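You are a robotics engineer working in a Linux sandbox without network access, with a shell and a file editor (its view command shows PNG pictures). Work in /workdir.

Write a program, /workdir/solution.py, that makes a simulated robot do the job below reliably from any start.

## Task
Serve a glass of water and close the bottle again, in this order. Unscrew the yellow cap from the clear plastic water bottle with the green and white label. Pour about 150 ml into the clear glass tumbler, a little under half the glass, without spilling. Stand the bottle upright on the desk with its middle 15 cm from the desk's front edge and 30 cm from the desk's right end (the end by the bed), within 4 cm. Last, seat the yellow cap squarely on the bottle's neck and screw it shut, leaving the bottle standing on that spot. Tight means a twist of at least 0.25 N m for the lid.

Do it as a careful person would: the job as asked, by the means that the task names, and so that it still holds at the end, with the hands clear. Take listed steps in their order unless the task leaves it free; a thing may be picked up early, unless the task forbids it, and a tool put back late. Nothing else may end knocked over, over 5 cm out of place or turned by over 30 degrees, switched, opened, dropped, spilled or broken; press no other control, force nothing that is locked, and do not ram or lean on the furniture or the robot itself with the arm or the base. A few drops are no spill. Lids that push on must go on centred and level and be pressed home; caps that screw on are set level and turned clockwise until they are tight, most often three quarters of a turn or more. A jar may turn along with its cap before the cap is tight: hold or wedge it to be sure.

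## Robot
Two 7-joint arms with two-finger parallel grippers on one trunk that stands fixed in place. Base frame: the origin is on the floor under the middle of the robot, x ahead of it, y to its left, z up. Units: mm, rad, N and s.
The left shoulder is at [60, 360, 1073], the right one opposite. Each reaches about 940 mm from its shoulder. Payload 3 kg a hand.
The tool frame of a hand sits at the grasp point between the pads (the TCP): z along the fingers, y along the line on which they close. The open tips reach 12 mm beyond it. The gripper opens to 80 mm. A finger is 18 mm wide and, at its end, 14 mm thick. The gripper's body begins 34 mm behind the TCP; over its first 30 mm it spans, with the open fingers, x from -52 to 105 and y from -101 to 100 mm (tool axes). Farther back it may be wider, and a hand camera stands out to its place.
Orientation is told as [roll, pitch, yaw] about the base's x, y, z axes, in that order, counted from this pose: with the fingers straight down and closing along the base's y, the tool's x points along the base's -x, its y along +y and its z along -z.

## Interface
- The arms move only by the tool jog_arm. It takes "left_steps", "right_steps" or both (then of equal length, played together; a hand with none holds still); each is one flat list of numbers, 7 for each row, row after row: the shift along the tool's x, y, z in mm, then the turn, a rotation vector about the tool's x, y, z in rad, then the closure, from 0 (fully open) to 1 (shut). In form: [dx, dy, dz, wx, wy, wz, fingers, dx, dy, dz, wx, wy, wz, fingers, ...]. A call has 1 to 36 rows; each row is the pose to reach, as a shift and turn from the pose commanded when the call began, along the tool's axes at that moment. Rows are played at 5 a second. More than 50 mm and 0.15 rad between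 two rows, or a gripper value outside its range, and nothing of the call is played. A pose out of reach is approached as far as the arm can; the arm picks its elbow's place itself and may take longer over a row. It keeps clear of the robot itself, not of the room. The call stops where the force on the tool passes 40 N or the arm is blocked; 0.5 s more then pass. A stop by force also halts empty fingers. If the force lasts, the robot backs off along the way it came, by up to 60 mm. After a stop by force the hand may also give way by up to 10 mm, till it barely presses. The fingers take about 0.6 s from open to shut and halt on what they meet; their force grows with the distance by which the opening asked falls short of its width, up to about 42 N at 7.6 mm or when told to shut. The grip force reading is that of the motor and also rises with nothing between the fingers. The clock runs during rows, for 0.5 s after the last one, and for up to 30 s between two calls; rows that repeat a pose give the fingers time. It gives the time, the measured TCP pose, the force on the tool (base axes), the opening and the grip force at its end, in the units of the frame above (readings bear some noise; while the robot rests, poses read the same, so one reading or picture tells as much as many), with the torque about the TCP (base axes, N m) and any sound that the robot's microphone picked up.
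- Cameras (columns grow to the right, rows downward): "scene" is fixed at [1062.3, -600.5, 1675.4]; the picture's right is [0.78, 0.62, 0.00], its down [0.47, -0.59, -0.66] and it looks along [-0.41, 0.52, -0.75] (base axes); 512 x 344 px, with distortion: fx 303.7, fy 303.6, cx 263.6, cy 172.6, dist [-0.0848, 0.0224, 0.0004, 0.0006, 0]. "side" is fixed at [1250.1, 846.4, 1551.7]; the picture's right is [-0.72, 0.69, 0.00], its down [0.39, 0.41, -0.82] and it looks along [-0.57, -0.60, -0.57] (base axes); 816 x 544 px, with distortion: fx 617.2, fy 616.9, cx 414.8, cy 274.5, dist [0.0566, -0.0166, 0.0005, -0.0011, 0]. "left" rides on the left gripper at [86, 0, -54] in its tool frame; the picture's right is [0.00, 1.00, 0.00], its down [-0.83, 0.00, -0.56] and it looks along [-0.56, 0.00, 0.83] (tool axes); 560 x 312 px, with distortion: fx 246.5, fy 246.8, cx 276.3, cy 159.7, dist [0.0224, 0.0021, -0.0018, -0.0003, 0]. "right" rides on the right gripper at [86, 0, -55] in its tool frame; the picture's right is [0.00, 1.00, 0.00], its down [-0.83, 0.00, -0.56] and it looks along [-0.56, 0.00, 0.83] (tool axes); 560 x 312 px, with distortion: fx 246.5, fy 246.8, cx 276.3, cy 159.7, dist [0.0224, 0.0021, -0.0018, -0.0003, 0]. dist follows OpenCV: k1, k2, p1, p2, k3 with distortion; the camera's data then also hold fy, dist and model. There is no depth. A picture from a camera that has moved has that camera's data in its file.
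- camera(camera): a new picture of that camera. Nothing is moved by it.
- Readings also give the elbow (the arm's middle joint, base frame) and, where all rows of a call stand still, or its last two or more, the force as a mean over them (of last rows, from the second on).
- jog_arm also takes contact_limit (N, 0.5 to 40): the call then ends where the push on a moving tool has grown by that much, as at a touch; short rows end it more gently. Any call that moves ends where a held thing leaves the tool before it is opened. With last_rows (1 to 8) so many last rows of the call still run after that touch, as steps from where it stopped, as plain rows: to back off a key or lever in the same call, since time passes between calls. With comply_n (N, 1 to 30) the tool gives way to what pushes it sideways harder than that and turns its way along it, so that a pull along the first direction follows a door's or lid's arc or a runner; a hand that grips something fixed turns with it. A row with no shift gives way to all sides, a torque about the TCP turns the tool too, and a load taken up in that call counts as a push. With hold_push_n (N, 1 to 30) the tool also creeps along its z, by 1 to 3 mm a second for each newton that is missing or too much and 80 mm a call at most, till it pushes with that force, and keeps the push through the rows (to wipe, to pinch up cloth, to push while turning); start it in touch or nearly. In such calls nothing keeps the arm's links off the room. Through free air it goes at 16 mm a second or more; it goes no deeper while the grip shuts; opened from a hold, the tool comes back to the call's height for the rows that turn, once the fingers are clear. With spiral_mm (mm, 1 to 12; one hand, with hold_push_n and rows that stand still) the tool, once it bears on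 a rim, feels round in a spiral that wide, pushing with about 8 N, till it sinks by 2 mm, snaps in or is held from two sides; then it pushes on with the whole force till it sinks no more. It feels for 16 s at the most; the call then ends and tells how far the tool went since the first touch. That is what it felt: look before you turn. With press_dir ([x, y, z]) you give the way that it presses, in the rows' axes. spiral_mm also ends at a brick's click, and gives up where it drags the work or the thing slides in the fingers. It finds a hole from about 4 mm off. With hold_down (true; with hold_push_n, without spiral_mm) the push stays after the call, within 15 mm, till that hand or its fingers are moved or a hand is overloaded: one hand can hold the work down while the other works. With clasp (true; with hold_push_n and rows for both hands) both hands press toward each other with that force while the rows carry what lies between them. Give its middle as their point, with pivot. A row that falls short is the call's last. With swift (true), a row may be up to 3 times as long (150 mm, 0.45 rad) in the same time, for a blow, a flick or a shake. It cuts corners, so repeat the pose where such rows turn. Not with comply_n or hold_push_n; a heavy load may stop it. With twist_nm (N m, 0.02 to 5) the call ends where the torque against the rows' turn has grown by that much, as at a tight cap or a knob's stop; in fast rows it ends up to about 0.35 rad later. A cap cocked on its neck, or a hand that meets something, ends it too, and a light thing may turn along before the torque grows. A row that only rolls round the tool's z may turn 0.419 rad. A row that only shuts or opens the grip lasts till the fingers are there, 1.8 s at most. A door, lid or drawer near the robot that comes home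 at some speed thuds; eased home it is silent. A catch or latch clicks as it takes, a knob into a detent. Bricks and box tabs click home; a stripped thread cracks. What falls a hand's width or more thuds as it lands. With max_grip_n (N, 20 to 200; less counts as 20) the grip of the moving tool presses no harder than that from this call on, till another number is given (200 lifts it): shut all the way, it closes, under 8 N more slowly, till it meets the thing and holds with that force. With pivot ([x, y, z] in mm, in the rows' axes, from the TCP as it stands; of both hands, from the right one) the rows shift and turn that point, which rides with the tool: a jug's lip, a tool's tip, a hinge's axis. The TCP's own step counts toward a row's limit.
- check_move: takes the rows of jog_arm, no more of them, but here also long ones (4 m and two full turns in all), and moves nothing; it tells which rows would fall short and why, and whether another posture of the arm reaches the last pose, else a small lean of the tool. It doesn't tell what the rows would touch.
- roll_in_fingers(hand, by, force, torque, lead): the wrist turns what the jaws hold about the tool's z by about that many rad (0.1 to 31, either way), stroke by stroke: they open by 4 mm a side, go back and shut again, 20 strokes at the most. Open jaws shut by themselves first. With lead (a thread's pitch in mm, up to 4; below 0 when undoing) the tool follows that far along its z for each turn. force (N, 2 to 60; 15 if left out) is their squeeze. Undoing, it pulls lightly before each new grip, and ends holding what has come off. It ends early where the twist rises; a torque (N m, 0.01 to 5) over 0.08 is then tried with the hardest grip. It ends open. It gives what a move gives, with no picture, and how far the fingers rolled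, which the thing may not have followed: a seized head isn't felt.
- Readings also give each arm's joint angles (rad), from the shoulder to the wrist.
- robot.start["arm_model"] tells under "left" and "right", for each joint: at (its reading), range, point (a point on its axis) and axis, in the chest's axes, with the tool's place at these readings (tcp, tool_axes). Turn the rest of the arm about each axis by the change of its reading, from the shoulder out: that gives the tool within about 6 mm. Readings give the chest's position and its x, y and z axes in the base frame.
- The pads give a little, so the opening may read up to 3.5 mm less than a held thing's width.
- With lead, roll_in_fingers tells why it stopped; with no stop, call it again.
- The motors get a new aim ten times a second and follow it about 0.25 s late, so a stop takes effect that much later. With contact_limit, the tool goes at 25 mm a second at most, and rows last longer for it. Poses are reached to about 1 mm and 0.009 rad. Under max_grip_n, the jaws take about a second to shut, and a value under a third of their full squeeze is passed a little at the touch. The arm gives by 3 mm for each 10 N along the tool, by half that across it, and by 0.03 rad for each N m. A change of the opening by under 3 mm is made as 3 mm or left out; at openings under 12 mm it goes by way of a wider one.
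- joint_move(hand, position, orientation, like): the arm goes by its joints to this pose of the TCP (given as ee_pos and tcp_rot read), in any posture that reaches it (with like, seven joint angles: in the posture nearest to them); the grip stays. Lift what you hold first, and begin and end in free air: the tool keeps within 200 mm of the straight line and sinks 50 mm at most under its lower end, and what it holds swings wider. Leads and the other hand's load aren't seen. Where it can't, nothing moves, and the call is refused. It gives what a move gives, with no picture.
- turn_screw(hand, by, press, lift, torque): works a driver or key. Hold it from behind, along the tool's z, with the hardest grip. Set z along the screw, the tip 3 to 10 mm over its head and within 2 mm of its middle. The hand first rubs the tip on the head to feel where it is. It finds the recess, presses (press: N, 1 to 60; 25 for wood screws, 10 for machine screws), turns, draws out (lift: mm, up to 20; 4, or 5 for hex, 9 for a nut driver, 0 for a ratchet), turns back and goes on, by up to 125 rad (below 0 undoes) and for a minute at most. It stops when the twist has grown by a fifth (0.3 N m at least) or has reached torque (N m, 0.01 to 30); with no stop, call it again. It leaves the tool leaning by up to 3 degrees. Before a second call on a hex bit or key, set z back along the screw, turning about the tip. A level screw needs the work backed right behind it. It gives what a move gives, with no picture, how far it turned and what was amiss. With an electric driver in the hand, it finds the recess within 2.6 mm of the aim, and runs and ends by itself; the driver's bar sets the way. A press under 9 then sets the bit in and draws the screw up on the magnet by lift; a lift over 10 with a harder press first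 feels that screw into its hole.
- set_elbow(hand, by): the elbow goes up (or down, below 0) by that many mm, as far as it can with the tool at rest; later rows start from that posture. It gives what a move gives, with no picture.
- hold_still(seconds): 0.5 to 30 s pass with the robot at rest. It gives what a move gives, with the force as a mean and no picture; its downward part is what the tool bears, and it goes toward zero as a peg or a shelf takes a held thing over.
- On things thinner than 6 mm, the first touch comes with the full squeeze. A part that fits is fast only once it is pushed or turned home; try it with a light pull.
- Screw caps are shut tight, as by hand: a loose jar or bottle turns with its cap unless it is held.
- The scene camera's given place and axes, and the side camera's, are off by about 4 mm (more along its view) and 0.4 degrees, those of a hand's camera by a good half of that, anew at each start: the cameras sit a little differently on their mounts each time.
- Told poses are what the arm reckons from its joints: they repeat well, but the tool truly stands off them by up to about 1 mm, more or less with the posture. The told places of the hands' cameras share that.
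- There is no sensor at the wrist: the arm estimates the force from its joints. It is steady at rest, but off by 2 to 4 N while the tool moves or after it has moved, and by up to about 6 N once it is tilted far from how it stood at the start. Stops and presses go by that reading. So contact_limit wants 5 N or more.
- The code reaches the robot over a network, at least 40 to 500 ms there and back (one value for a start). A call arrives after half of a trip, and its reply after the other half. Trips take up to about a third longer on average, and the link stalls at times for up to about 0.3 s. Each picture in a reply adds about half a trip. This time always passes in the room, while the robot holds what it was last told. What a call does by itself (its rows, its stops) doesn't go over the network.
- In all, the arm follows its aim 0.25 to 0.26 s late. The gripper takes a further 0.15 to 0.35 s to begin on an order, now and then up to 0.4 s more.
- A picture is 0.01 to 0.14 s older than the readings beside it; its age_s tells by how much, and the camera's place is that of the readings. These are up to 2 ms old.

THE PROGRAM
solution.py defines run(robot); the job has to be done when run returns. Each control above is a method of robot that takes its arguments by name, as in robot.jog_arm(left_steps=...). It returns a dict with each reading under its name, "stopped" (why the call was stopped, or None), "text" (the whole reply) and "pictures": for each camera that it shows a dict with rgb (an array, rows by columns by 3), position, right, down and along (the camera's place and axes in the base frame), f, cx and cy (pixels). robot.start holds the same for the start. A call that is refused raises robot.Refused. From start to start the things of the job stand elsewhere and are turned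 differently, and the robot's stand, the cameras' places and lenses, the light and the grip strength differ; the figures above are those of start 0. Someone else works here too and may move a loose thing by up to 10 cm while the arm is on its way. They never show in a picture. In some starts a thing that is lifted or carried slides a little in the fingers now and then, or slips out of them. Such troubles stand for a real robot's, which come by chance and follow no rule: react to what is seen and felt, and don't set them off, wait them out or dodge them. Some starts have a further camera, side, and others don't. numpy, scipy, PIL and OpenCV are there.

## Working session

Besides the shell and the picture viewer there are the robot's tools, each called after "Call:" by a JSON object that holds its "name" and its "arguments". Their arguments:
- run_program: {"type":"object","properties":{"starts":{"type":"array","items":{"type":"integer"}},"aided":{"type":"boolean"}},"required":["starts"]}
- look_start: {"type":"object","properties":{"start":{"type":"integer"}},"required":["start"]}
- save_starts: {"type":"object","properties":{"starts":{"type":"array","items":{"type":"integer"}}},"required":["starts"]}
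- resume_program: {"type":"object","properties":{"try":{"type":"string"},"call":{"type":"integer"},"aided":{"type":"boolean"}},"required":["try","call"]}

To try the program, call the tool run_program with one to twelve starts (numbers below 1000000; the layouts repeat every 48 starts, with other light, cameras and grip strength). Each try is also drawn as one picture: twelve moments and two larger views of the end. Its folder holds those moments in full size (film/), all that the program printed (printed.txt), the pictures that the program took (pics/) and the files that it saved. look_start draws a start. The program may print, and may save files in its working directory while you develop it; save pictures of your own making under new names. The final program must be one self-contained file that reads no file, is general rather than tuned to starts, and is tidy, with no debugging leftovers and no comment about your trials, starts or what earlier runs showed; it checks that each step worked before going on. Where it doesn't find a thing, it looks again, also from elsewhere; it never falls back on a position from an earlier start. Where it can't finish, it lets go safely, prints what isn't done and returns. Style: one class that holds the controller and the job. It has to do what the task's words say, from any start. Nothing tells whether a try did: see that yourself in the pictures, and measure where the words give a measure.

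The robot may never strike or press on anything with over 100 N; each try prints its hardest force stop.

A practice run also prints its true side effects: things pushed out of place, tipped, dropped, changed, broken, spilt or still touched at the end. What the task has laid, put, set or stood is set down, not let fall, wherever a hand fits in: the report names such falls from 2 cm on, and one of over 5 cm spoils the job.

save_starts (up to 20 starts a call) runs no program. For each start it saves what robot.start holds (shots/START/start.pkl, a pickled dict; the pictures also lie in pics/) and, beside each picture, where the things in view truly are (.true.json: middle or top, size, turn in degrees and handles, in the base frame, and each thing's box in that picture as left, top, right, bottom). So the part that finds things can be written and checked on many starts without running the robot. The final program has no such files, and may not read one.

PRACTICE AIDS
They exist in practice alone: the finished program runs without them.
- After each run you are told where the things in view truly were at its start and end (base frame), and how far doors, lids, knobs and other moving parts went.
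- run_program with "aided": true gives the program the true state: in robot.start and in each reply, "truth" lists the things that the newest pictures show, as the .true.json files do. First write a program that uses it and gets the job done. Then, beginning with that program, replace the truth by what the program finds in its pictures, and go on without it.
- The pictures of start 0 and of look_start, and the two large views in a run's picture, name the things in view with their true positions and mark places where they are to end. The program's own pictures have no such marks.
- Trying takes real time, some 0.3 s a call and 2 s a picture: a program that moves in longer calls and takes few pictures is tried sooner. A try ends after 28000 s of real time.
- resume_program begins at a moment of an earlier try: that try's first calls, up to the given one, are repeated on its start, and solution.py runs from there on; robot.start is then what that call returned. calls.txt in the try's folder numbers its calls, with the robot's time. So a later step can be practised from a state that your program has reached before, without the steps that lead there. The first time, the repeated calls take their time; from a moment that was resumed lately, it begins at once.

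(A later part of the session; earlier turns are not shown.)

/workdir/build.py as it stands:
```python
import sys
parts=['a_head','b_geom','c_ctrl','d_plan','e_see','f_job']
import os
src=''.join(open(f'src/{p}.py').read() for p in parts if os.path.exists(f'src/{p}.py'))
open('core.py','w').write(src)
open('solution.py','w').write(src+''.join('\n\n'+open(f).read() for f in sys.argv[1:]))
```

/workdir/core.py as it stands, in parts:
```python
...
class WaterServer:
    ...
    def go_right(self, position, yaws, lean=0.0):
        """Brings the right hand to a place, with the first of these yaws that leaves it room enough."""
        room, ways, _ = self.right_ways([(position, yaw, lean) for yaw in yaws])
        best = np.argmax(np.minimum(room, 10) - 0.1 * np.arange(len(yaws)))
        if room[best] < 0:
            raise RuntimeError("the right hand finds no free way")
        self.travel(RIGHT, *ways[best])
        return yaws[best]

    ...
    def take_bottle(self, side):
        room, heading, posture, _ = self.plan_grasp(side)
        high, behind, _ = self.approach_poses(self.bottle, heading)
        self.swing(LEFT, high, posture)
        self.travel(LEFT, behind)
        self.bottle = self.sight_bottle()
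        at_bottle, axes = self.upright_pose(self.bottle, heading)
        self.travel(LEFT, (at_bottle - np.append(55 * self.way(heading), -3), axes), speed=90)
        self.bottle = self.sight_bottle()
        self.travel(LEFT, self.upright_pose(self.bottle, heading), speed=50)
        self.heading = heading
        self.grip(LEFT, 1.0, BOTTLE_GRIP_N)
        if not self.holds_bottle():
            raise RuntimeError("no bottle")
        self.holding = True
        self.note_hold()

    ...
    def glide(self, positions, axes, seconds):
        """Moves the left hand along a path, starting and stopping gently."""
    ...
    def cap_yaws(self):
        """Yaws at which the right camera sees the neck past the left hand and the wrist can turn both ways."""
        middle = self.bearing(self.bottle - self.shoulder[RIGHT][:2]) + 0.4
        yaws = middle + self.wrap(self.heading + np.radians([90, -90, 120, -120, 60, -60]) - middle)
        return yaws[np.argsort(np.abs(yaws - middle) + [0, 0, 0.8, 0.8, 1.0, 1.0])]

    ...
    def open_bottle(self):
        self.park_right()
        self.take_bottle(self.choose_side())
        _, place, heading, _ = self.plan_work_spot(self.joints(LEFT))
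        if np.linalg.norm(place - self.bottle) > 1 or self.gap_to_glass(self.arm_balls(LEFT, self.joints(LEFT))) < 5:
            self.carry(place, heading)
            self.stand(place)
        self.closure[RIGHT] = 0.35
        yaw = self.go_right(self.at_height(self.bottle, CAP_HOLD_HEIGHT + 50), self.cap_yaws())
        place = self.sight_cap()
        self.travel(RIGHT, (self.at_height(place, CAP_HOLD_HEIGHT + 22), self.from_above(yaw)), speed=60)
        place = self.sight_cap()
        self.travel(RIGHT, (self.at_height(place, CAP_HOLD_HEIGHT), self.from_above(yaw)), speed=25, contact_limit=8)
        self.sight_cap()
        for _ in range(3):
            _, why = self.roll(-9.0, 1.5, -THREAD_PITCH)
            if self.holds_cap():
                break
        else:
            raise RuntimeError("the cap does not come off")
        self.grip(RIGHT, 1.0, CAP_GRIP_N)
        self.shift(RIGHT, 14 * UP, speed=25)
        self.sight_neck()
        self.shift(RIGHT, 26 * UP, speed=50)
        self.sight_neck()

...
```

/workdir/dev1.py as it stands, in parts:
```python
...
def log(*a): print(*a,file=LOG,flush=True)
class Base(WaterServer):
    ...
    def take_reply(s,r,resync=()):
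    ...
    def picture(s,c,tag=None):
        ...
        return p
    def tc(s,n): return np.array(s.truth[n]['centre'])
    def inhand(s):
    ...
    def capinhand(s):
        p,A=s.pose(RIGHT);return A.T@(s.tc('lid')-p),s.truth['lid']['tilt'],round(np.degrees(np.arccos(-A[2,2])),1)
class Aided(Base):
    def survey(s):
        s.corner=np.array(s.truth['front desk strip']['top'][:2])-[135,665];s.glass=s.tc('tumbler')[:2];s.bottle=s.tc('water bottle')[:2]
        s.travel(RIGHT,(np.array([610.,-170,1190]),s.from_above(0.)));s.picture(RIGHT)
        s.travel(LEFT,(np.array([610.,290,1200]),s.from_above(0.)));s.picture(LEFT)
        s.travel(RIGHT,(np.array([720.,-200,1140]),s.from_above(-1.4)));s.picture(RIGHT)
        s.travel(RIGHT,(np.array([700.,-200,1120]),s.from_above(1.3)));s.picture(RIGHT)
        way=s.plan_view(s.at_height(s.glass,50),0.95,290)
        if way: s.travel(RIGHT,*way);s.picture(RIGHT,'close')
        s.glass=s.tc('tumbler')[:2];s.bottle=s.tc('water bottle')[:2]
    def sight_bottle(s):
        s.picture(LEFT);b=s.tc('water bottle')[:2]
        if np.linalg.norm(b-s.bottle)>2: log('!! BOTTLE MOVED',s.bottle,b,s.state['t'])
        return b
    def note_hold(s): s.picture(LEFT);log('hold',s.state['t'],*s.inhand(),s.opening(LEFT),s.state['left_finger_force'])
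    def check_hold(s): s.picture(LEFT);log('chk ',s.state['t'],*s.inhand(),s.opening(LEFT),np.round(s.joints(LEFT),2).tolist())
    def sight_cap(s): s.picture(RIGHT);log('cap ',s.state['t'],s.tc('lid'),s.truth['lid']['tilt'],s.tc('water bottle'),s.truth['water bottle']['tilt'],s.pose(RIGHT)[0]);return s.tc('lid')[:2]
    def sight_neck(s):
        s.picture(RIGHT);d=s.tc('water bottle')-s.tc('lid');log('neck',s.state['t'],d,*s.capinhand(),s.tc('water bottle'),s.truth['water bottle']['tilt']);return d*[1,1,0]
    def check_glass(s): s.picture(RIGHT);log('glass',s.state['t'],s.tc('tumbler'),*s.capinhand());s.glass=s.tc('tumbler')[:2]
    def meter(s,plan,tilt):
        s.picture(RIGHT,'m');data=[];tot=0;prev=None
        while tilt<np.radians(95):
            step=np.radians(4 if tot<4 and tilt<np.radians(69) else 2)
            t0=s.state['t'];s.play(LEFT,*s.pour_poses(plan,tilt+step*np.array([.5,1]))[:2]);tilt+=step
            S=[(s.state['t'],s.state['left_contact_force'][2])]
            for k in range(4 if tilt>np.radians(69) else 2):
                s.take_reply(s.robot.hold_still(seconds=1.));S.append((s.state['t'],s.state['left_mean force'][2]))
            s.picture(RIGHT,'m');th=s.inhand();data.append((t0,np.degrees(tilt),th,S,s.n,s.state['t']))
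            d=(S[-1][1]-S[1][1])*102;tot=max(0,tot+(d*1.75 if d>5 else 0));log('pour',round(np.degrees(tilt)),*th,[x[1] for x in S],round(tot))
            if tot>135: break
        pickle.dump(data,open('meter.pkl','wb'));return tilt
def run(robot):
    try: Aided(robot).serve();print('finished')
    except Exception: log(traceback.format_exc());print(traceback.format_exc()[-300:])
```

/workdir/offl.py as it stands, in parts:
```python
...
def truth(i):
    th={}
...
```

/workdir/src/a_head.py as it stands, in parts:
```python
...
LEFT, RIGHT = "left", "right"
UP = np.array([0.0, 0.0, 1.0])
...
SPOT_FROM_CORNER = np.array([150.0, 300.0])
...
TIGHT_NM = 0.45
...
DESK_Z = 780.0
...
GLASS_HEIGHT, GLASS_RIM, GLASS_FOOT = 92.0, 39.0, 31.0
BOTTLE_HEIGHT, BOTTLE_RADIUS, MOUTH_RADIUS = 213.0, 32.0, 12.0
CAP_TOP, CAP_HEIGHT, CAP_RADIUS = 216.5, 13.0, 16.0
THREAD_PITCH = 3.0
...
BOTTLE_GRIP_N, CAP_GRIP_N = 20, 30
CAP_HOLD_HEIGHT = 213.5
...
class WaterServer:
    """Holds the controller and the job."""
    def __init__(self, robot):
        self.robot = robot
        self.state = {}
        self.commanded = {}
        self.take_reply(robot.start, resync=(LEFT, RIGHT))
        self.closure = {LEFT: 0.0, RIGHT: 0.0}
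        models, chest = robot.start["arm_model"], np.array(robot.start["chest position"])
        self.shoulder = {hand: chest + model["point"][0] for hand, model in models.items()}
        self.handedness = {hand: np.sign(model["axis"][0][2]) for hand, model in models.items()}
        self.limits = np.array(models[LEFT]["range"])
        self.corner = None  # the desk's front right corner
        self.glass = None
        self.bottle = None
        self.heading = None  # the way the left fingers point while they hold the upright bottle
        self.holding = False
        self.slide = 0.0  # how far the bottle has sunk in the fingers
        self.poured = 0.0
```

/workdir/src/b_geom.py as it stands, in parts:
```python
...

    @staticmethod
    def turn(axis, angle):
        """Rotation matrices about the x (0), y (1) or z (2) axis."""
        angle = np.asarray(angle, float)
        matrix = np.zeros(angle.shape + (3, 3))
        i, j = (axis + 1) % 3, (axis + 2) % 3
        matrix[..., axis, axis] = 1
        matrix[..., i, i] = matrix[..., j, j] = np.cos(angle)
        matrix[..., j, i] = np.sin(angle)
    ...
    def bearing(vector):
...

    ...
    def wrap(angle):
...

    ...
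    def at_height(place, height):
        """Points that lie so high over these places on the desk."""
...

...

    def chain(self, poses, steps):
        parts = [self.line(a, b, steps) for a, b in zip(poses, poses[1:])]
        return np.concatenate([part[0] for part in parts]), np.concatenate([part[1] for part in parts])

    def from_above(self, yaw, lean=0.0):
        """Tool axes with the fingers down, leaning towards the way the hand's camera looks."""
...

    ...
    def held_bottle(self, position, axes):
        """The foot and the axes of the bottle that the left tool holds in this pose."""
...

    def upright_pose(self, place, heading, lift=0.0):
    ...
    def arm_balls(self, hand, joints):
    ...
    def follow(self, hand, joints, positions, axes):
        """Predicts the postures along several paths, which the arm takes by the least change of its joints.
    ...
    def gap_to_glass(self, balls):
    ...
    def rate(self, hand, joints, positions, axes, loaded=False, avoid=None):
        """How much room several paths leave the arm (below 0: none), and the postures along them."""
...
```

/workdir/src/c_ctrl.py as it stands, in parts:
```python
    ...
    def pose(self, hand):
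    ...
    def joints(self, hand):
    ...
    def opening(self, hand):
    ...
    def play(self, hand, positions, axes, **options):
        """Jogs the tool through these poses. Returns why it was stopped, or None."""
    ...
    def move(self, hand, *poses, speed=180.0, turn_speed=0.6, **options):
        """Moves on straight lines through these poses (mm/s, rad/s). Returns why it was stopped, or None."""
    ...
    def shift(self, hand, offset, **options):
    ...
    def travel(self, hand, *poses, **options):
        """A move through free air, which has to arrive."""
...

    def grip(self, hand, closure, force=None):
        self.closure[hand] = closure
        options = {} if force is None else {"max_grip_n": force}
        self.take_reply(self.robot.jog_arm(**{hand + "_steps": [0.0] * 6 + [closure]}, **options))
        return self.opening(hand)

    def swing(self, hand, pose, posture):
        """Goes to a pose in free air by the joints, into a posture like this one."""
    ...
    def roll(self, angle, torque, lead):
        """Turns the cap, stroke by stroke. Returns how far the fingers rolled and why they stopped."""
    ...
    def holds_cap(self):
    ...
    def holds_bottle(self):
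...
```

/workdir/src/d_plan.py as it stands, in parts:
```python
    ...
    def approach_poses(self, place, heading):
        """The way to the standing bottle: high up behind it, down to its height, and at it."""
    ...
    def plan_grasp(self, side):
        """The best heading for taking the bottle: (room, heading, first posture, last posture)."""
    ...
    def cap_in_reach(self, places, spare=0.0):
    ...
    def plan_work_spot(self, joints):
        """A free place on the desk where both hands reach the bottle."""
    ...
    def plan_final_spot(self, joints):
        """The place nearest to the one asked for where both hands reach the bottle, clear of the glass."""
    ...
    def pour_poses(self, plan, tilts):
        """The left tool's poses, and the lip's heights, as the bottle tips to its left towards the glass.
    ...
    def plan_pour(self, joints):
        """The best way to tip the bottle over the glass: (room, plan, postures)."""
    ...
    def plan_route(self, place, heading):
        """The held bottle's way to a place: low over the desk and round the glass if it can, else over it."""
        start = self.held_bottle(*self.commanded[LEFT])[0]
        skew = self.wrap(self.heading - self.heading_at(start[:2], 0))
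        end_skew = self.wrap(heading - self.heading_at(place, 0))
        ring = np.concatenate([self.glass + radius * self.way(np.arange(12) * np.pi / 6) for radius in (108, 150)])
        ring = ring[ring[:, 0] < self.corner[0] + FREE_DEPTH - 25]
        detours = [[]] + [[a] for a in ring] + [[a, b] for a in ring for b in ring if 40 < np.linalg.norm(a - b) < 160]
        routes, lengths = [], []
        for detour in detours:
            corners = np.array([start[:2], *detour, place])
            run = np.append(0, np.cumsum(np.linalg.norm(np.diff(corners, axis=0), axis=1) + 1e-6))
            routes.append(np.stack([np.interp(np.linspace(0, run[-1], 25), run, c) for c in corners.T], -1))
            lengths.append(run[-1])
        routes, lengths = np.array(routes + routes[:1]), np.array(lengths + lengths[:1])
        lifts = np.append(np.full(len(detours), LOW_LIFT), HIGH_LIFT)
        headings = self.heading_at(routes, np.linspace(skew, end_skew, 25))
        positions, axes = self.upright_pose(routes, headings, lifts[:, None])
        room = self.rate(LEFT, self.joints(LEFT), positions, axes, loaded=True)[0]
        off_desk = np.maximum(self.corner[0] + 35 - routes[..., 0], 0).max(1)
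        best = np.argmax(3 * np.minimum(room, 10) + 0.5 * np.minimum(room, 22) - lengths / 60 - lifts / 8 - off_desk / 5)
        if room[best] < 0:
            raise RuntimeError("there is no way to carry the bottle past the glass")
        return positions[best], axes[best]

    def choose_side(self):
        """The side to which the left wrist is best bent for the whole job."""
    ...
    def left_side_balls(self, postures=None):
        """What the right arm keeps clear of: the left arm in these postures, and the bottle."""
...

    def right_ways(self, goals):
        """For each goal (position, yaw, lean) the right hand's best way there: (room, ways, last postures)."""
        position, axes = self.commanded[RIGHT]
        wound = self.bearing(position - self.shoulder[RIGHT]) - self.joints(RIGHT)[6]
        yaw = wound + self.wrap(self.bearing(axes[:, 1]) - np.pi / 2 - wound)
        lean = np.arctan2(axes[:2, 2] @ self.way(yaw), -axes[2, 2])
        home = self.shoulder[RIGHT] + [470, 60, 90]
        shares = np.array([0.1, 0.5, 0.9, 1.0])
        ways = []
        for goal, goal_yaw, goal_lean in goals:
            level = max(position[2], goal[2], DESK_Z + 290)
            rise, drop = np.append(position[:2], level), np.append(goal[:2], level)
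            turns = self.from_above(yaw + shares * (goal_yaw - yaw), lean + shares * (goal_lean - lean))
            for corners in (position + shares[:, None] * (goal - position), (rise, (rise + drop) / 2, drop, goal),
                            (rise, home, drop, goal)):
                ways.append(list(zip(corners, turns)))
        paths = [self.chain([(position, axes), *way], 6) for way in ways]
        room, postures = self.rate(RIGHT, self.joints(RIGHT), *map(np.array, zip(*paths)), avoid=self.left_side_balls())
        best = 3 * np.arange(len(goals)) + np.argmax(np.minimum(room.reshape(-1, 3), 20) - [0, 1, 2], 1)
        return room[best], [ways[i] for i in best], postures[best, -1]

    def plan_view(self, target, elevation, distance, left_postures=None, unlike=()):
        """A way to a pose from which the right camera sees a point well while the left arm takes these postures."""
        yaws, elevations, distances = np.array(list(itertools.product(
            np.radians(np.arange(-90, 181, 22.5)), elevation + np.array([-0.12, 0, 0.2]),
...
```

View /workdir/view/a.png

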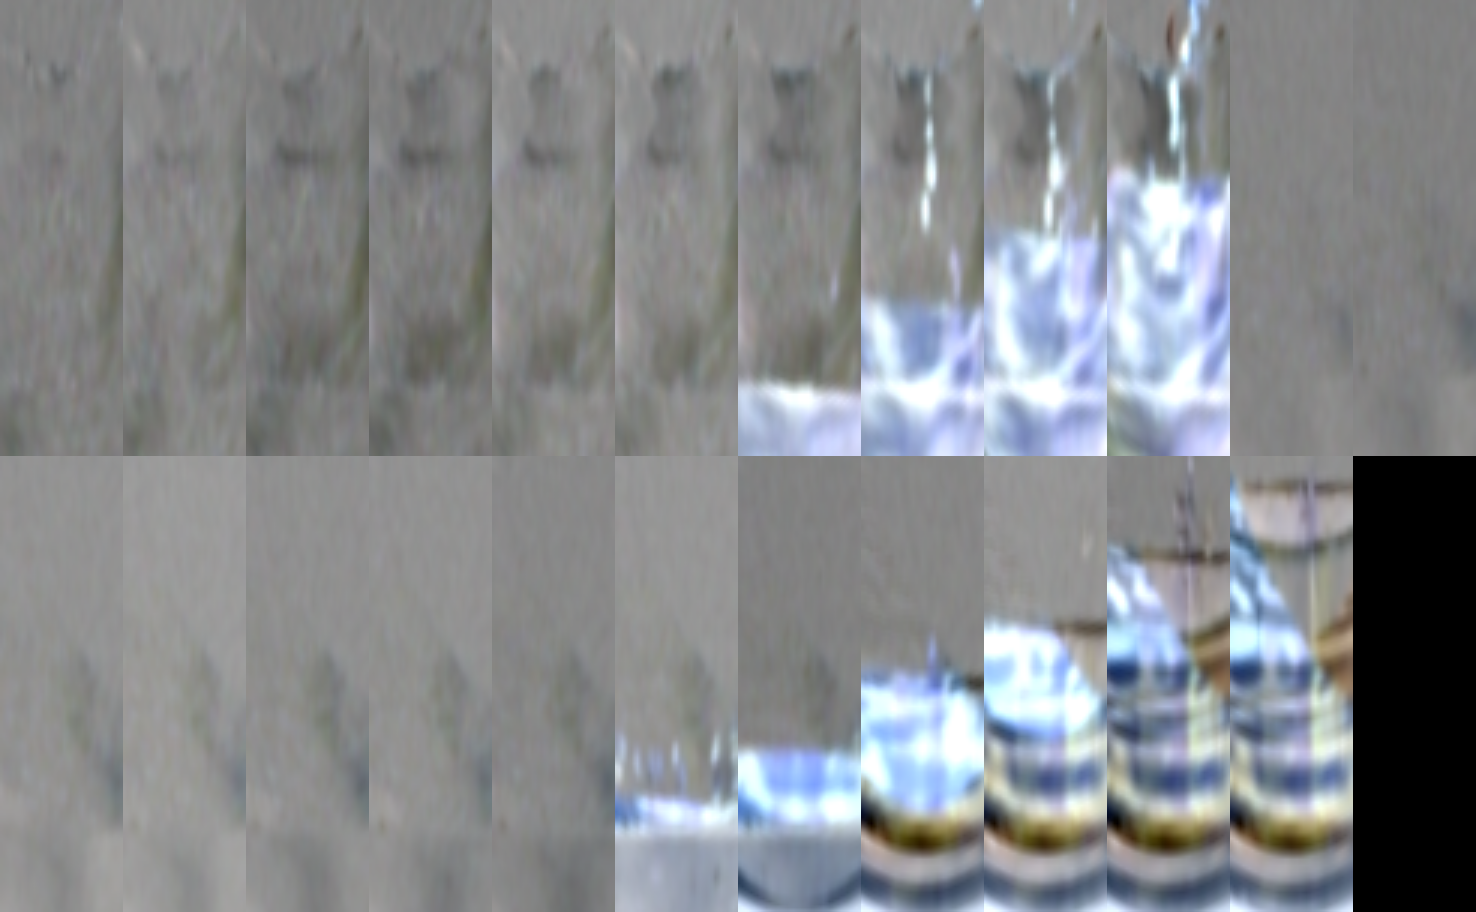

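```bash
cd /workdir && python3 - <<'E'
s=open('src/d_plan.py').read()
a=s.index("    def right_ways(self, goals):");b=s.index("    def plan_view(")
new='''    def right_turns(self, yaw, lean, shares):
        """The right tool's axes at these shares of its way to a yaw and a lean."""
        position, axes = self.commanded[RIGHT]
        wound = self.bearing(position - self.shoulder[RIGHT]) - self.joints(RIGHT)[6]
        own_yaw = wound + self.wrap(self.bearing(axes[:, 1]) - np.pi / 2 - wound)
        own_lean = np.arctan2(axes[:2, 2] @ self.way(own_yaw), -axes[2, 2])
        return self.from_above(own_yaw + shares * (yaw - own_yaw), own_lean + shares * (lean - own_lean))

    def right_ways(self, goals):
        """For each goal (position, yaw, lean) the right hand's best way there: (room, ways, last postures)."""
        position = self.commanded[RIGHT][0]
        home = self.shoulder[RIGHT] + [470, 60, 90]
        shares = np.array([0.1, 0.5, 0.9, 1.0])
        ways = []
        for goal, yaw, lean in goals:
            level = max(position[2], goal[2], DESK_Z + 290)
            rise, drop = np.append(position[:2], level), np.append(goal[:2], level)
            for corners in (position + shares[:, None] * (goal - position), (rise, (rise + drop) / 2, drop, goal),
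                            (rise, home, drop, goal)):
                ways.append(list(zip(corners, self.right_turns(yaw, lean, shares))))
        paths = [self.chain([self.commanded[RIGHT], *way], 6) for way in ways]
        room, postures = self.rate(RIGHT, self.joints(RIGHT), *map(np.array, zip(*paths)), avoid=self.left_side_balls())
        best = 3 * np.arange(len(goals)) + np.argmax(np.minimum(room.reshape(-1, 3), 20) - [0, 1, 2], 1)
        return room[best], [ways[i] for i in best], postures[best, -1]

    def plan_cap_route(self, goal, yaws, lean=0.0):
        """The held cap's way to a point: over the desk, beside the glass, and low but for near the bottle."""
        start = self.commanded[RIGHT][0]
        shares = np.linspace(0, 1, 25)
        vias = [(start[:2] + goal[:2]) / 2] + [np.array([self.corner[0] + depth, y]) for depth in (55, 110, 170, 230)
                                               for y in ((start[1] + goal[1]) / 2, self.glass[1])]
        paths, costs = [], []
        for via, low, (rank, yaw) in itertools.product(vias, (40, 85, 150), enumerate(yaws)):
            route, length = self.polyline([start[:2], via, goal[:2]], len(shares))
            heights = DESK_Z + low + 1.1 * np.maximum(290 - np.linalg.norm(route - self.bottle, axis=1), 0)
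            heights = np.minimum(heights, max(start[2], goal[2], DESK_Z + low))
            positions = np.vstack([start, np.column_stack([route, heights]), goal])
            paths.append((positions, self.right_turns(yaw, lean, np.concatenate([[0], shares, [1]]))))
            from_edge = (route - self.corner).min(1)
            from_glass = np.linalg.norm(route - self.glass, axis=1)
            costs.append(length / 40 + low / 15 + rank + np.maximum(80 - from_edge, 0).mean() / 2
                         + np.maximum(110 - from_glass, 0).mean())
        room = self.rate(RIGHT, self.joints(RIGHT), *map(np.array, zip(*paths)), avoid=self.left_side_balls())[0]
        best = np.argmax(6 * np.minimum(room, 6) + np.minimum(room, 16) - np.array(costs))
        if room[best] < 0:
            raise RuntimeError("there is no way to carry the cap")
        return paths[best]

    def plan_cap_rest(self):
        """A place for the cap that is well on the desk, and away from the glass, the bottle and its spot."""
        places = self.corner + np.array(list(itertools.product(np.arange(70, 170, 15), np.arange(90, 600, 15))))
        costs = (np.maximum(190 - np.linalg.norm(places - self.glass, axis=1), 0)
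                 + np.maximum(190 - np.linalg.norm(places - self.bottle, axis=1), 0)
                 + np.maximum(places[:, 1] - self.corner[1] - SPOT_FROM_CORNER[1] + 170, 0)
                 + np.maximum(130 - (places - self.corner), 0).sum(1) / 3 + 200 * ~self.cap_in_reach(places, 60))
        return places[np.argmin(costs)]

'''
s=s[:a]+new+s[b:]
s=s.replace('''            corners = np.array([start[:2], *detour, place])
            run = np.append(0, np.cumsum(np.linalg.norm(np.diff(corners, axis=0), axis=1) + 1e-6))
            routes.append(np.stack([np.interp(np.linspace(0, run[-1], 25), run, c) for c in corners.T], -1))
            lengths.append(run[-1])
        routes, lengths = np.array(routes + routes[:1]), np.array(lengths + lengths[:1])
''','')
s=s.replace('''        routes, lengths = [], []
        for detour in detours:
''','''        routes, lengths = map(np.array, zip(*[self.polyline([start[:2], *detour, place], 25)
                                              for detour in detours + [[]]]))
''')
open('src/d_plan.py','w').write(s)
s=open('src/b_geom.py').read()
s=s.replace('''    def chain(self''','''    @staticmethod
    def polyline(corners, count):
        """Evenly spaced points on the way through these corners, and its length."""
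        corners = np.array(corners)
        run = np.append(0, np.cumsum(np.linalg.norm(np.diff(corners, axis=0), axis=1) + 1e-6))
        return np.stack([np.interp(np.linspace(0, run[-1], count), run, c) for c in corners.T], -1), run[-1]

    def chain(self''')
open('src/b_geom.py','w').write(s)
s=open('src/c_ctrl.py').read()
s=s.replace('''    def grip(self''','''    def glide(self, hand, positions, axes, speed, turn_speed):
        """Moves along a path (mm/s, rad/s), starting and stopping gently. Returns why it was stopped, or None."""
        turns = Rotation.from_matrix(axes)
        spans = np.maximum(np.linalg.norm(np.diff(positions, axis=0), axis=1) / speed,
                           (turns[1:] * turns[:-1].inv()).magnitude() / turn_speed)
        times = np.append(0, np.cumsum(spans + 1e-4))
        steps = int(np.ceil(5 * times[-1])) + 2
        paces = np.minimum(np.minimum(np.arange(1, steps + 1), np.arange(steps, 0, -1)), 3)
        at = np.minimum(np.cumsum(paces) / paces.sum(), 1) * times[-1]
        return self.play(hand, np.stack([np.interp(at, times, column) for column in positions.T], -1),
                         Slerp(times, turns)(at).as_matrix())

    def grip(self''')
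open('src/c_ctrl.py','w').write(s)
E
cat > src/e_see.py <<'E'

    # ---------------------------------------------------------------- seeing

    @staticmethod
    def project(picture, points):
        """The pixels (column, row) at which these points appear."""
        offsets = points - picture["position"]
        depth = np.maximum(offsets @ picture["along"], 1.0)
        x, y = np.clip(offsets @ picture["right"] / depth, -3, 3), np.clip(offsets @ picture["down"] / depth, -3, 3)
        k1, k2, p1, p2, k3 = picture.get("dist", np.zeros(5))
        r2 = x * x + y * y
        gain = 1 + r2 * (k1 + r2 * (k2 + r2 * k3))
        x, y = x * gain + 2 * p1 * x * y + p2 * (r2 + 2 * x * x), y * gain + p1 * (r2 + 2 * y * y) + 2 * p2 * x * y
        return np.stack([picture["cx"] + picture["f"] * x, picture["cy"] + picture.get("fy", picture["f"]) * y], -1)

    @staticmethod
    def sample(image, pixels):
        """An image's values at these pixels; 0 outside of it."""
        flat = pixels.reshape(-1, 2).astype(np.float32)
        grid = np.concatenate([flat, np.zeros((-len(flat) % 1024, 2), np.float32)]).reshape(-1, 1024, 2)
        values = cv2.remap(image, grid, None, cv2.INTER_LINEAR, borderMode=cv2.BORDER_CONSTANT)
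        return values.reshape((-1,) + image.shape[2:])[:len(flat)].reshape(pixels.shape[:-1] + image.shape[2:])

    @staticmethod
    def log_colours(picture, blur=0.7):
        return np.log(cv2.GaussianBlur(picture["rgb"].astype(np.float32), (0, 0), blur) + 25)

    def far_wall(self, picture):
        """The glass's far wall, unrolled: a row for each of LEVELS."""
        around = self.way(self.bearing(self.glass - picture["position"][:2]) + np.radians(np.linspace(-50, 50, 41)))
        radii = np.interp(LEVELS, [WELL_FLOOR, GLASS_HEIGHT], WELL_RADII)
        points = self.at_height(self.glass + radii[:, None, None] * around, LEVELS[:, None])
        return self.sample(self.log_colours(picture), self.project(picture, points))

    def water_level(self, wall, dry_wall):
        """How high the water stands: up to there the far wall looks otherwise than in the empty glass."""
        change = wall - dry_wall
        edges = np.median(np.linalg.norm(change[4:] - change[:-4], axis=-1), 1)
        wet = np.cumsum((np.minimum(edges, 0.16) - 0.075) * (LEVELS[2:-2] > WELL_FLOOR - 2))
        return LEVELS[2 + np.argmax(wet)] - 1.5 if wet.max() > 0.25 else 0.0

    @staticmethod
    def volume(level):
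        """The millilitres in the glass at this level."""
        low, high = WELL_RADII[0], np.interp(level, [WELL_FLOOR, GLASS_HEIGHT], WELL_RADII)
        return np.pi * max(level - WELL_FLOOR, 0) * (low * low + low * high + high * high) / 3000
E
python3 - <<'E'
s=open('/workdir/src/a_head.py').read()
s=s.replace("BOTTLE_HEIGHT, BOTTLE_RADIUS","WELL_FLOOR, WELL_RADII = 10.5, (30.5, 37.5)  # the glass's inside\nLEVELS = np.arange(4, 80, 0.5)\nBOTTLE_HEIGHT, BOTTLE_RADIUS",1)
s=s.replace("        self.bottle = None\n","        self.bottle = None\n        self.cap = None  # where it lies on the desk\n")
open('/workdir/src/a_head.py','w').write(s)
E
cat > src/f_job.py <<'E'

    # ---------------------------------------------------------------- handling the bottle

    def go_right(self, position, yaws, lean=0.0):
        """Brings the right hand to a place, with the first of these yaws that leaves it room enough."""
        room, ways, _ = self.right_ways([(position, yaw, lean) for yaw in yaws])
        best = np.argmax(np.minimum(room, 10) - 0.1 * np.arange(len(yaws)))
        if room[best] < 0:
            raise RuntimeError("the right hand finds no free way")
        self.travel(RIGHT, *ways[best], speed=240, turn_speed=0.7)
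        return yaws[best]

    def park_right(self):
        self.go_right(self.shoulder[RIGHT] + [540, -20, 20], [0.9], 0.25)

    def take_bottle(self, side):
        room, heading, posture, _ = self.plan_grasp(side)
        high, behind, _ = self.approach_poses(self.bottle, heading)
        self.swing(LEFT, high, posture)
        self.check_glass()
        self.travel(LEFT, behind)
        self.close_in(heading)

    def close_in(self, heading):
        self.bottle = self.sight_bottle()
        at_bottle, axes = self.upright_pose(self.bottle, heading)
        self.travel(LEFT, (at_bottle - np.append(55 * self.way(heading), -3), axes), speed=90)
        self.bottle = self.sight_bottle()
        self.travel(LEFT, self.upright_pose(self.bottle, heading), speed=50)
        self.heading = heading
        self.grip(LEFT, 1.0, BOTTLE_GRIP_N)
        if not self.holds_bottle():
            raise RuntimeError("no bottle")
        self.holding = True
        self.note_hold()

    def retake_bottle(self):
        self.grip(LEFT, 0.0)
        self.holding, self.slide = False, 0.0
        self.shift(LEFT, np.append(-100 * self.way(self.bearing(self.commanded[LEFT][1][:, 2])), 0), speed=60)
        self.close_in(self.bearing(self.commanded[LEFT][1][:, 2]))

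    def carry(self, place, heading):
        for _ in range(3):
            self.check_glass()
            positions, axes = self.plan_route(place, heading)
            stopped = self.move(LEFT, (positions[0], axes[0]), speed=45)
            self.check_hold()
            stopped = stopped or self.glide(LEFT, positions, axes, 80, 0.35)
            self.check_hold()
            if not stopped:
                self.heading = heading
                return
            self.retake_bottle()
        raise RuntimeError("the bottle keeps slipping")

    def stand(self, place):
        self.move(LEFT, self.upright_pose(place, self.heading, 12), speed=45)
        self.move(LEFT, self.upright_pose(place, self.heading, -7), speed=15, contact_limit=5)
        self.bottle = place
        self.grip(LEFT, 0.0)
        self.slide = 0.0
        self.travel(LEFT, self.upright_pose(place, self.heading), speed=30)
        self.check_hold()
        self.grip(LEFT, 1.0, BOTTLE_GRIP_N)
        self.note_hold()

    def cap_yaws(self):
        """Yaws at which the right camera sees the neck past the left hand and the wrist can turn both ways."""
        middle = self.bearing(self.bottle - self.shoulder[RIGHT][:2]) + 0.4
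        yaws = middle + self.wrap(self.heading + np.radians([90, -90, 120, -120, 60, -60]) - middle)
        return yaws[np.argsort(np.abs(yaws - middle) + [0, 0, 0.8, 0.8, 1.0, 1.0])]

    def put_cap_down(self):
        place = self.plan_cap_rest()
        own = self.bearing(self.commanded[RIGHT][0] - self.shoulder[RIGHT]) - self.joints(RIGHT)[6]
        yaws = sorted([-0.6, 0.2, 1.0, 1.8, 2.6], key=lambda yaw: abs(yaw - own))
        path = self.plan_cap_route(self.at_height(place, 24), yaws)
        if not self.glide(RIGHT, *path, 170, 0.7):
            self.sight_neck()
            self.shift(RIGHT, -15 * UP, speed=15, contact_limit=5)
        self.grip(RIGHT, 0.3)
        self.shift(RIGHT, 60 * UP, speed=90)
        self.cap = self.find_cap()

    def fetch_cap(self):
        for _ in range(3):
            self.closure[RIGHT] = 0.3
            yaws = self.cap_yaws()[0] + np.radians([0, 30, -30, 60, -60, 90, -90])
            self.go_right(self.at_height(self.cap, 160), yaws)
            self.cap = self.find_cap()
            yaw = self.go_right(self.at_height(self.cap, 50), yaws)
            self.cap = self.find_cap()
            self.travel(RIGHT, (self.at_height(self.cap, 28), self.from_above(yaw)), speed=60)
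            self.move(RIGHT, (self.at_height(self.cap, 13.5), self.from_above(yaw)), speed=25, contact_limit=8)
            self.find_cap()
            self.grip(RIGHT, 1.0, CAP_GRIP_N)
            self.sight_neck()
            if self.holds_cap():
                path = self.plan_cap_route(self.at_height(self.bottle, CAP_HOLD_HEIGHT + 42), self.cap_yaws())
                if not self.glide(RIGHT, *path, 170, 0.7):
                    return
            self.grip(RIGHT, 0.3)
            self.cap = self.find_cap()
        raise RuntimeError("the cap cannot be picked up")

    # ---------------------------------------------------------------- the job

    def open_bottle(self):
        self.park_right()
        self.take_bottle(self.choose_side())
        _, place, heading, _ = self.plan_work_spot(self.joints(LEFT))
        if np.linalg.norm(place - self.bottle) > 1 or self.gap_to_glass(self.arm_balls(LEFT, self.joints(LEFT))) < 5:
            self.carry(place, heading)
            self.stand(place)
        self.closure[RIGHT] = 0.35
        yaw = self.go_right(self.at_height(self.bottle, CAP_HOLD_HEIGHT + 35), self.cap_yaws())
        place = self.sight_cap()
        self.travel(RIGHT, (self.at_height(place, CAP_HOLD_HEIGHT + 18), self.from_above(yaw)), speed=60)
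        self.travel(RIGHT, (self.at_height(place, CAP_HOLD_HEIGHT), self.from_above(yaw)), speed=25, contact_limit=8)
        self.sight_cap()
        for _ in range(3):
            _, why = self.roll(-9.0, 1.5, -THREAD_PITCH)
            if self.holds_cap():
                break
        else:
            raise RuntimeError("the cap does not come off")
        self.grip(RIGHT, 1.0, CAP_GRIP_N)
        stopped = self.shift(RIGHT, 30 * UP, speed=35)
        self.sight_neck()
        if stopped:
            self.grip(RIGHT, 0.3)
            self.cap = self.find_cap()
        else:
            self.put_cap_down()

    def pour(self):
        _, plan, postures = self.plan_pour(self.joints(LEFT))
        start = self.held_bottle(*[pose[0] for pose in self.pour_poses(plan, np.zeros(1))[:2]])[0][:2]
        route = self.follow(LEFT, self.joints(LEFT), *[path[None, ::4] for path in self.plan_route(start, plan[0])])[0][0]
        way = self.plan_view(self.at_height(self.glass, 50), 0.45, 240, np.vstack([route, postures[::2]]))
        self.closure[RIGHT] = 0.0
        self.travel(RIGHT, *way, speed=240, turn_speed=0.7)
        self.carry(start, plan[0])
        self.check_glass()
        tilt = np.radians(56)
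        self.glide(LEFT, *self.pour_poses(plan, np.linspace(0, tilt, 30))[:2], 90, 0.3)
        self.check_hold()
        tilt = self.meter(plan, tilt)
        self.glide(LEFT, *self.pour_poses(plan, np.linspace(tilt, 0, 40))[:2], 120, 0.5)
        self.check_hold()
        self.check_glass()

    def stand_on_spot(self):
        self.park_right()
        _, place, heading, _ = self.plan_final_spot(self.joints(LEFT))
        self.carry(place, heading)
        self.stand(place)

    def close_bottle(self):
        self.fetch_cap()
        self.shift(RIGHT, self.sight_neck() - 18 * UP, speed=50)
        self.shift(RIGHT, self.sight_neck(), speed=20)
        self.sight_neck()
        self.shift(RIGHT, -28 * UP, speed=12, contact_limit=5)
        self.sight_neck()
        self.roll(12.0, TIGHT_NM, THREAD_PITCH)
        self.sight_cap()
        self.shift(RIGHT, 50 * UP, speed=60)
        self.grip(LEFT, 0.0)
        self.holding = False
        high, behind, _ = self.approach_poses(self.bottle, self.heading)
        self.travel(LEFT, behind, speed=80)
        self.sight_bottle()
        self.travel(LEFT, high)
        self.sight_cap()
        self.park_right()

    def serve(self):
        self.survey()
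        self.open_bottle()
        self.pour()
        self.stand_on_spot()
        self.close_bottle()


def run(robot):
    WaterServer(robot).serve()
E
python3 - <<'E'
s=open('/workdir/dev1.py').read()
a=s.index("class Aided");b=s.index("def run(")
new='''class Aided(Base):
    def survey(s):
        s.corner=np.array(s.truth['front desk strip']['top'][:2])-[135,665];s.glass=s.tc('tumbler')[:2];s.bottle=s.tc('water bottle')[:2]
        s.travel(RIGHT,(np.array([650.,-120,1160]),s.from_above(0.)),speed=240);s.picture(RIGHT)
        s.travel(LEFT,(np.array([650.,270,1190]),s.from_above(0.)),speed=240);s.picture(LEFT)
        s.travel(RIGHT,(np.array([770.,-250,1130]),s.from_above(-1.4)),speed=240,turn_speed=.7);s.picture(RIGHT,'corner')
        s.travel(LEFT,(np.array([500.,420,1200]),s.from_above(0.)),speed=240)
        seen=[]
        for k in range(2):
            way=s.plan_view(s.at_height(s.glass,50),0.95,290,unlike=seen)
            if way: s.travel(RIGHT,*way,speed=240,turn_speed=.7);seen.append(s.picture(RIGHT,'close')['position'])
        s.glass=s.tc('tumbler')[:2];s.bottle=s.tc('water bottle')[:2]
    def sight_bottle(s):
        s.picture(LEFT);b=s.tc('water bottle')[:2]
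        if np.linalg.norm(b-s.bottle)>3: log('!! BOTTLE MOVED',s.bottle,b,s.state['t'],s.truth['water bottle']['tilt'])
        if s.truth['water bottle']['tilt']>10: raise RuntimeError('bottle down')
        return b
    def note_hold(s): s.picture(LEFT);log('hold',s.state['t'],*s.inhand(),s.opening(LEFT),s.state['left_finger_force'])
    def check_hold(s):
        s.picture(LEFT);h=s.inhand();log('chk ',s.state['t'],*h,s.opening(LEFT),np.round(s.joints(LEFT),2).tolist())
        if h[0][2]<-3 and s.holds_bottle(): s.slide-=h[0][2];log('!! SLIDE',s.slide)
    def sight_cap(s): s.picture(RIGHT);log('cap ',s.state['t'],s.tc('lid'),s.truth['lid']['tilt'],s.tc('water bottle'),s.truth['water bottle']['tilt'],s.pose(RIGHT)[0]);return s.tc('lid')[:2]
    def find_cap(s):
        if s.tc('lid')[2]>800 or s.pose(RIGHT)[0][2]>980: s.picture('scene')
        s.picture(RIGHT);c=s.tc('lid');log('find',s.state['t'],c,s.truth['lid']['tilt'],s.pose(RIGHT)[0])
        if s.cap is not None and np.linalg.norm(c[:2]-s.cap)>3: log('!! CAP MOVED',s.cap,c)
        if s.truth['lid']['tilt']>10 or abs(c[2]-786)>3: log('!! CAP ODD',s.truth['lid'])
        return c[:2]
    def sight_neck(s):
        s.picture(RIGHT);d=s.tc('water bottle')-s.tc('lid');log('neck',s.state['t'],d,*s.capinhand(),s.tc('water bottle'),s.truth['water bottle']['tilt']);return d*[1,1,0]
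    def check_glass(s): s.picture(RIGHT);s.glass=s.tc('tumbler')[:2]
    def meter(s,plan,tilt):
        dry=s.far_wall(s.picture(RIGHT,'m'));data=[];v=0;rests=[25,85];prev=0;tp=s.state['t']
        def look(kind):
            wall=s.far_wall(s.picture(RIGHT,'m'));lv=s.water_level(wall,dry);F=s.state['left_mean force'][2] if kind=='rest' else None
            data.append((s.state['t'],np.degrees(tilt),kind,lv,F,s.n));log('pour',s.state['t'],round(np.degrees(tilt),1),kind,lv,round(s.volume(lv)),F,*s.inhand());return s.volume(lv)
        while tilt<np.radians(96):
            step=np.radians((3 if tilt<np.radians(70) else 2) if v==0 else 1.4 if v<85 else .7)
            if s.play(LEFT,*s.pour_poses(plan,tilt+step*np.array([.5,1]))[:2]): break
            tilt+=step;prev=v;v=look('move')
            if rests and rests[0]<v<125:
                rests.pop(0)
                for k in range(3):
                    s.take_reply(s.robot.hold_still(seconds=.6));prev=v;v=look('rest')
                    if v>135: break
            if v+max(0,v-prev)*.9>146: break
        pickle.dump(data,open('meter.pkl','wb'));s.dry=dry;return tilt
    def stand_on_spot(s):
        lv=s.water_level(s.far_wall(s.picture(RIGHT,'final')),s.dry);log('FINAL',lv,s.volume(lv));super().stand_on_spot()
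'''
open('/workdir/dev1.py','w').write(s[:a]+new+s[b:])
E
python3 build.py dev1.py; cat offl.py
```

```text
import pickle, json, glob, numpy as np, time, sys
import core
from core import *
np.set_printoptions(precision=2,suppress=True,linewidth=200)
class Fake:
    def __init__(s,i): s.start=pickle.load(open(f'shots/{i}/start.pkl','rb'))
def truth(i):
    th={}
    for f in glob.glob(f'shots/{i}/pics/*.true.json'):
        for t in json.load(open(f))['things']: th[t['name']]=t
    return np.array(th['water bottle']['centre'][:2]),np.array(th['tumbler']['centre'][:2]),np.array(th['front desk strip']['top'][:2])-[135,665]
def make(i):
    w=WaterServer(Fake(i));w.bottle,w.glass,w.corner=truth(i);return w
if __name__=='__main__':
  for i in range(36):
    w=make(i);t=time.time();s=f'{i:2d} '
    for side in (1,-1):
        g=w.plan_grasp(side);k=w.plan_work_spot(g[3]);p=w.plan_pour(k[3]);f=w.plan_final_spot(p[2][0])
        h=w.pour_poses(p[1],np.radians([70.,85]))[2]-92
        s+=f'| {side:+d} g{g[0]:4.0f} w{k[0]:4.0f} p{p[0]:4.0f} ({np.degrees(p[1][0]):4.0f} {np.degrees(p[1][1]):.0f} {p[1][2]:2.0f} h{h[0]:3.0f}{h[1]:3.0f}) f{f[0]:4.0f} off{np.linalg.norm(f[1]-w.corner-SPOT_FROM_CORNER):3.0f} '
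    print(s,f'{time.time()-t:.1f}s')
```

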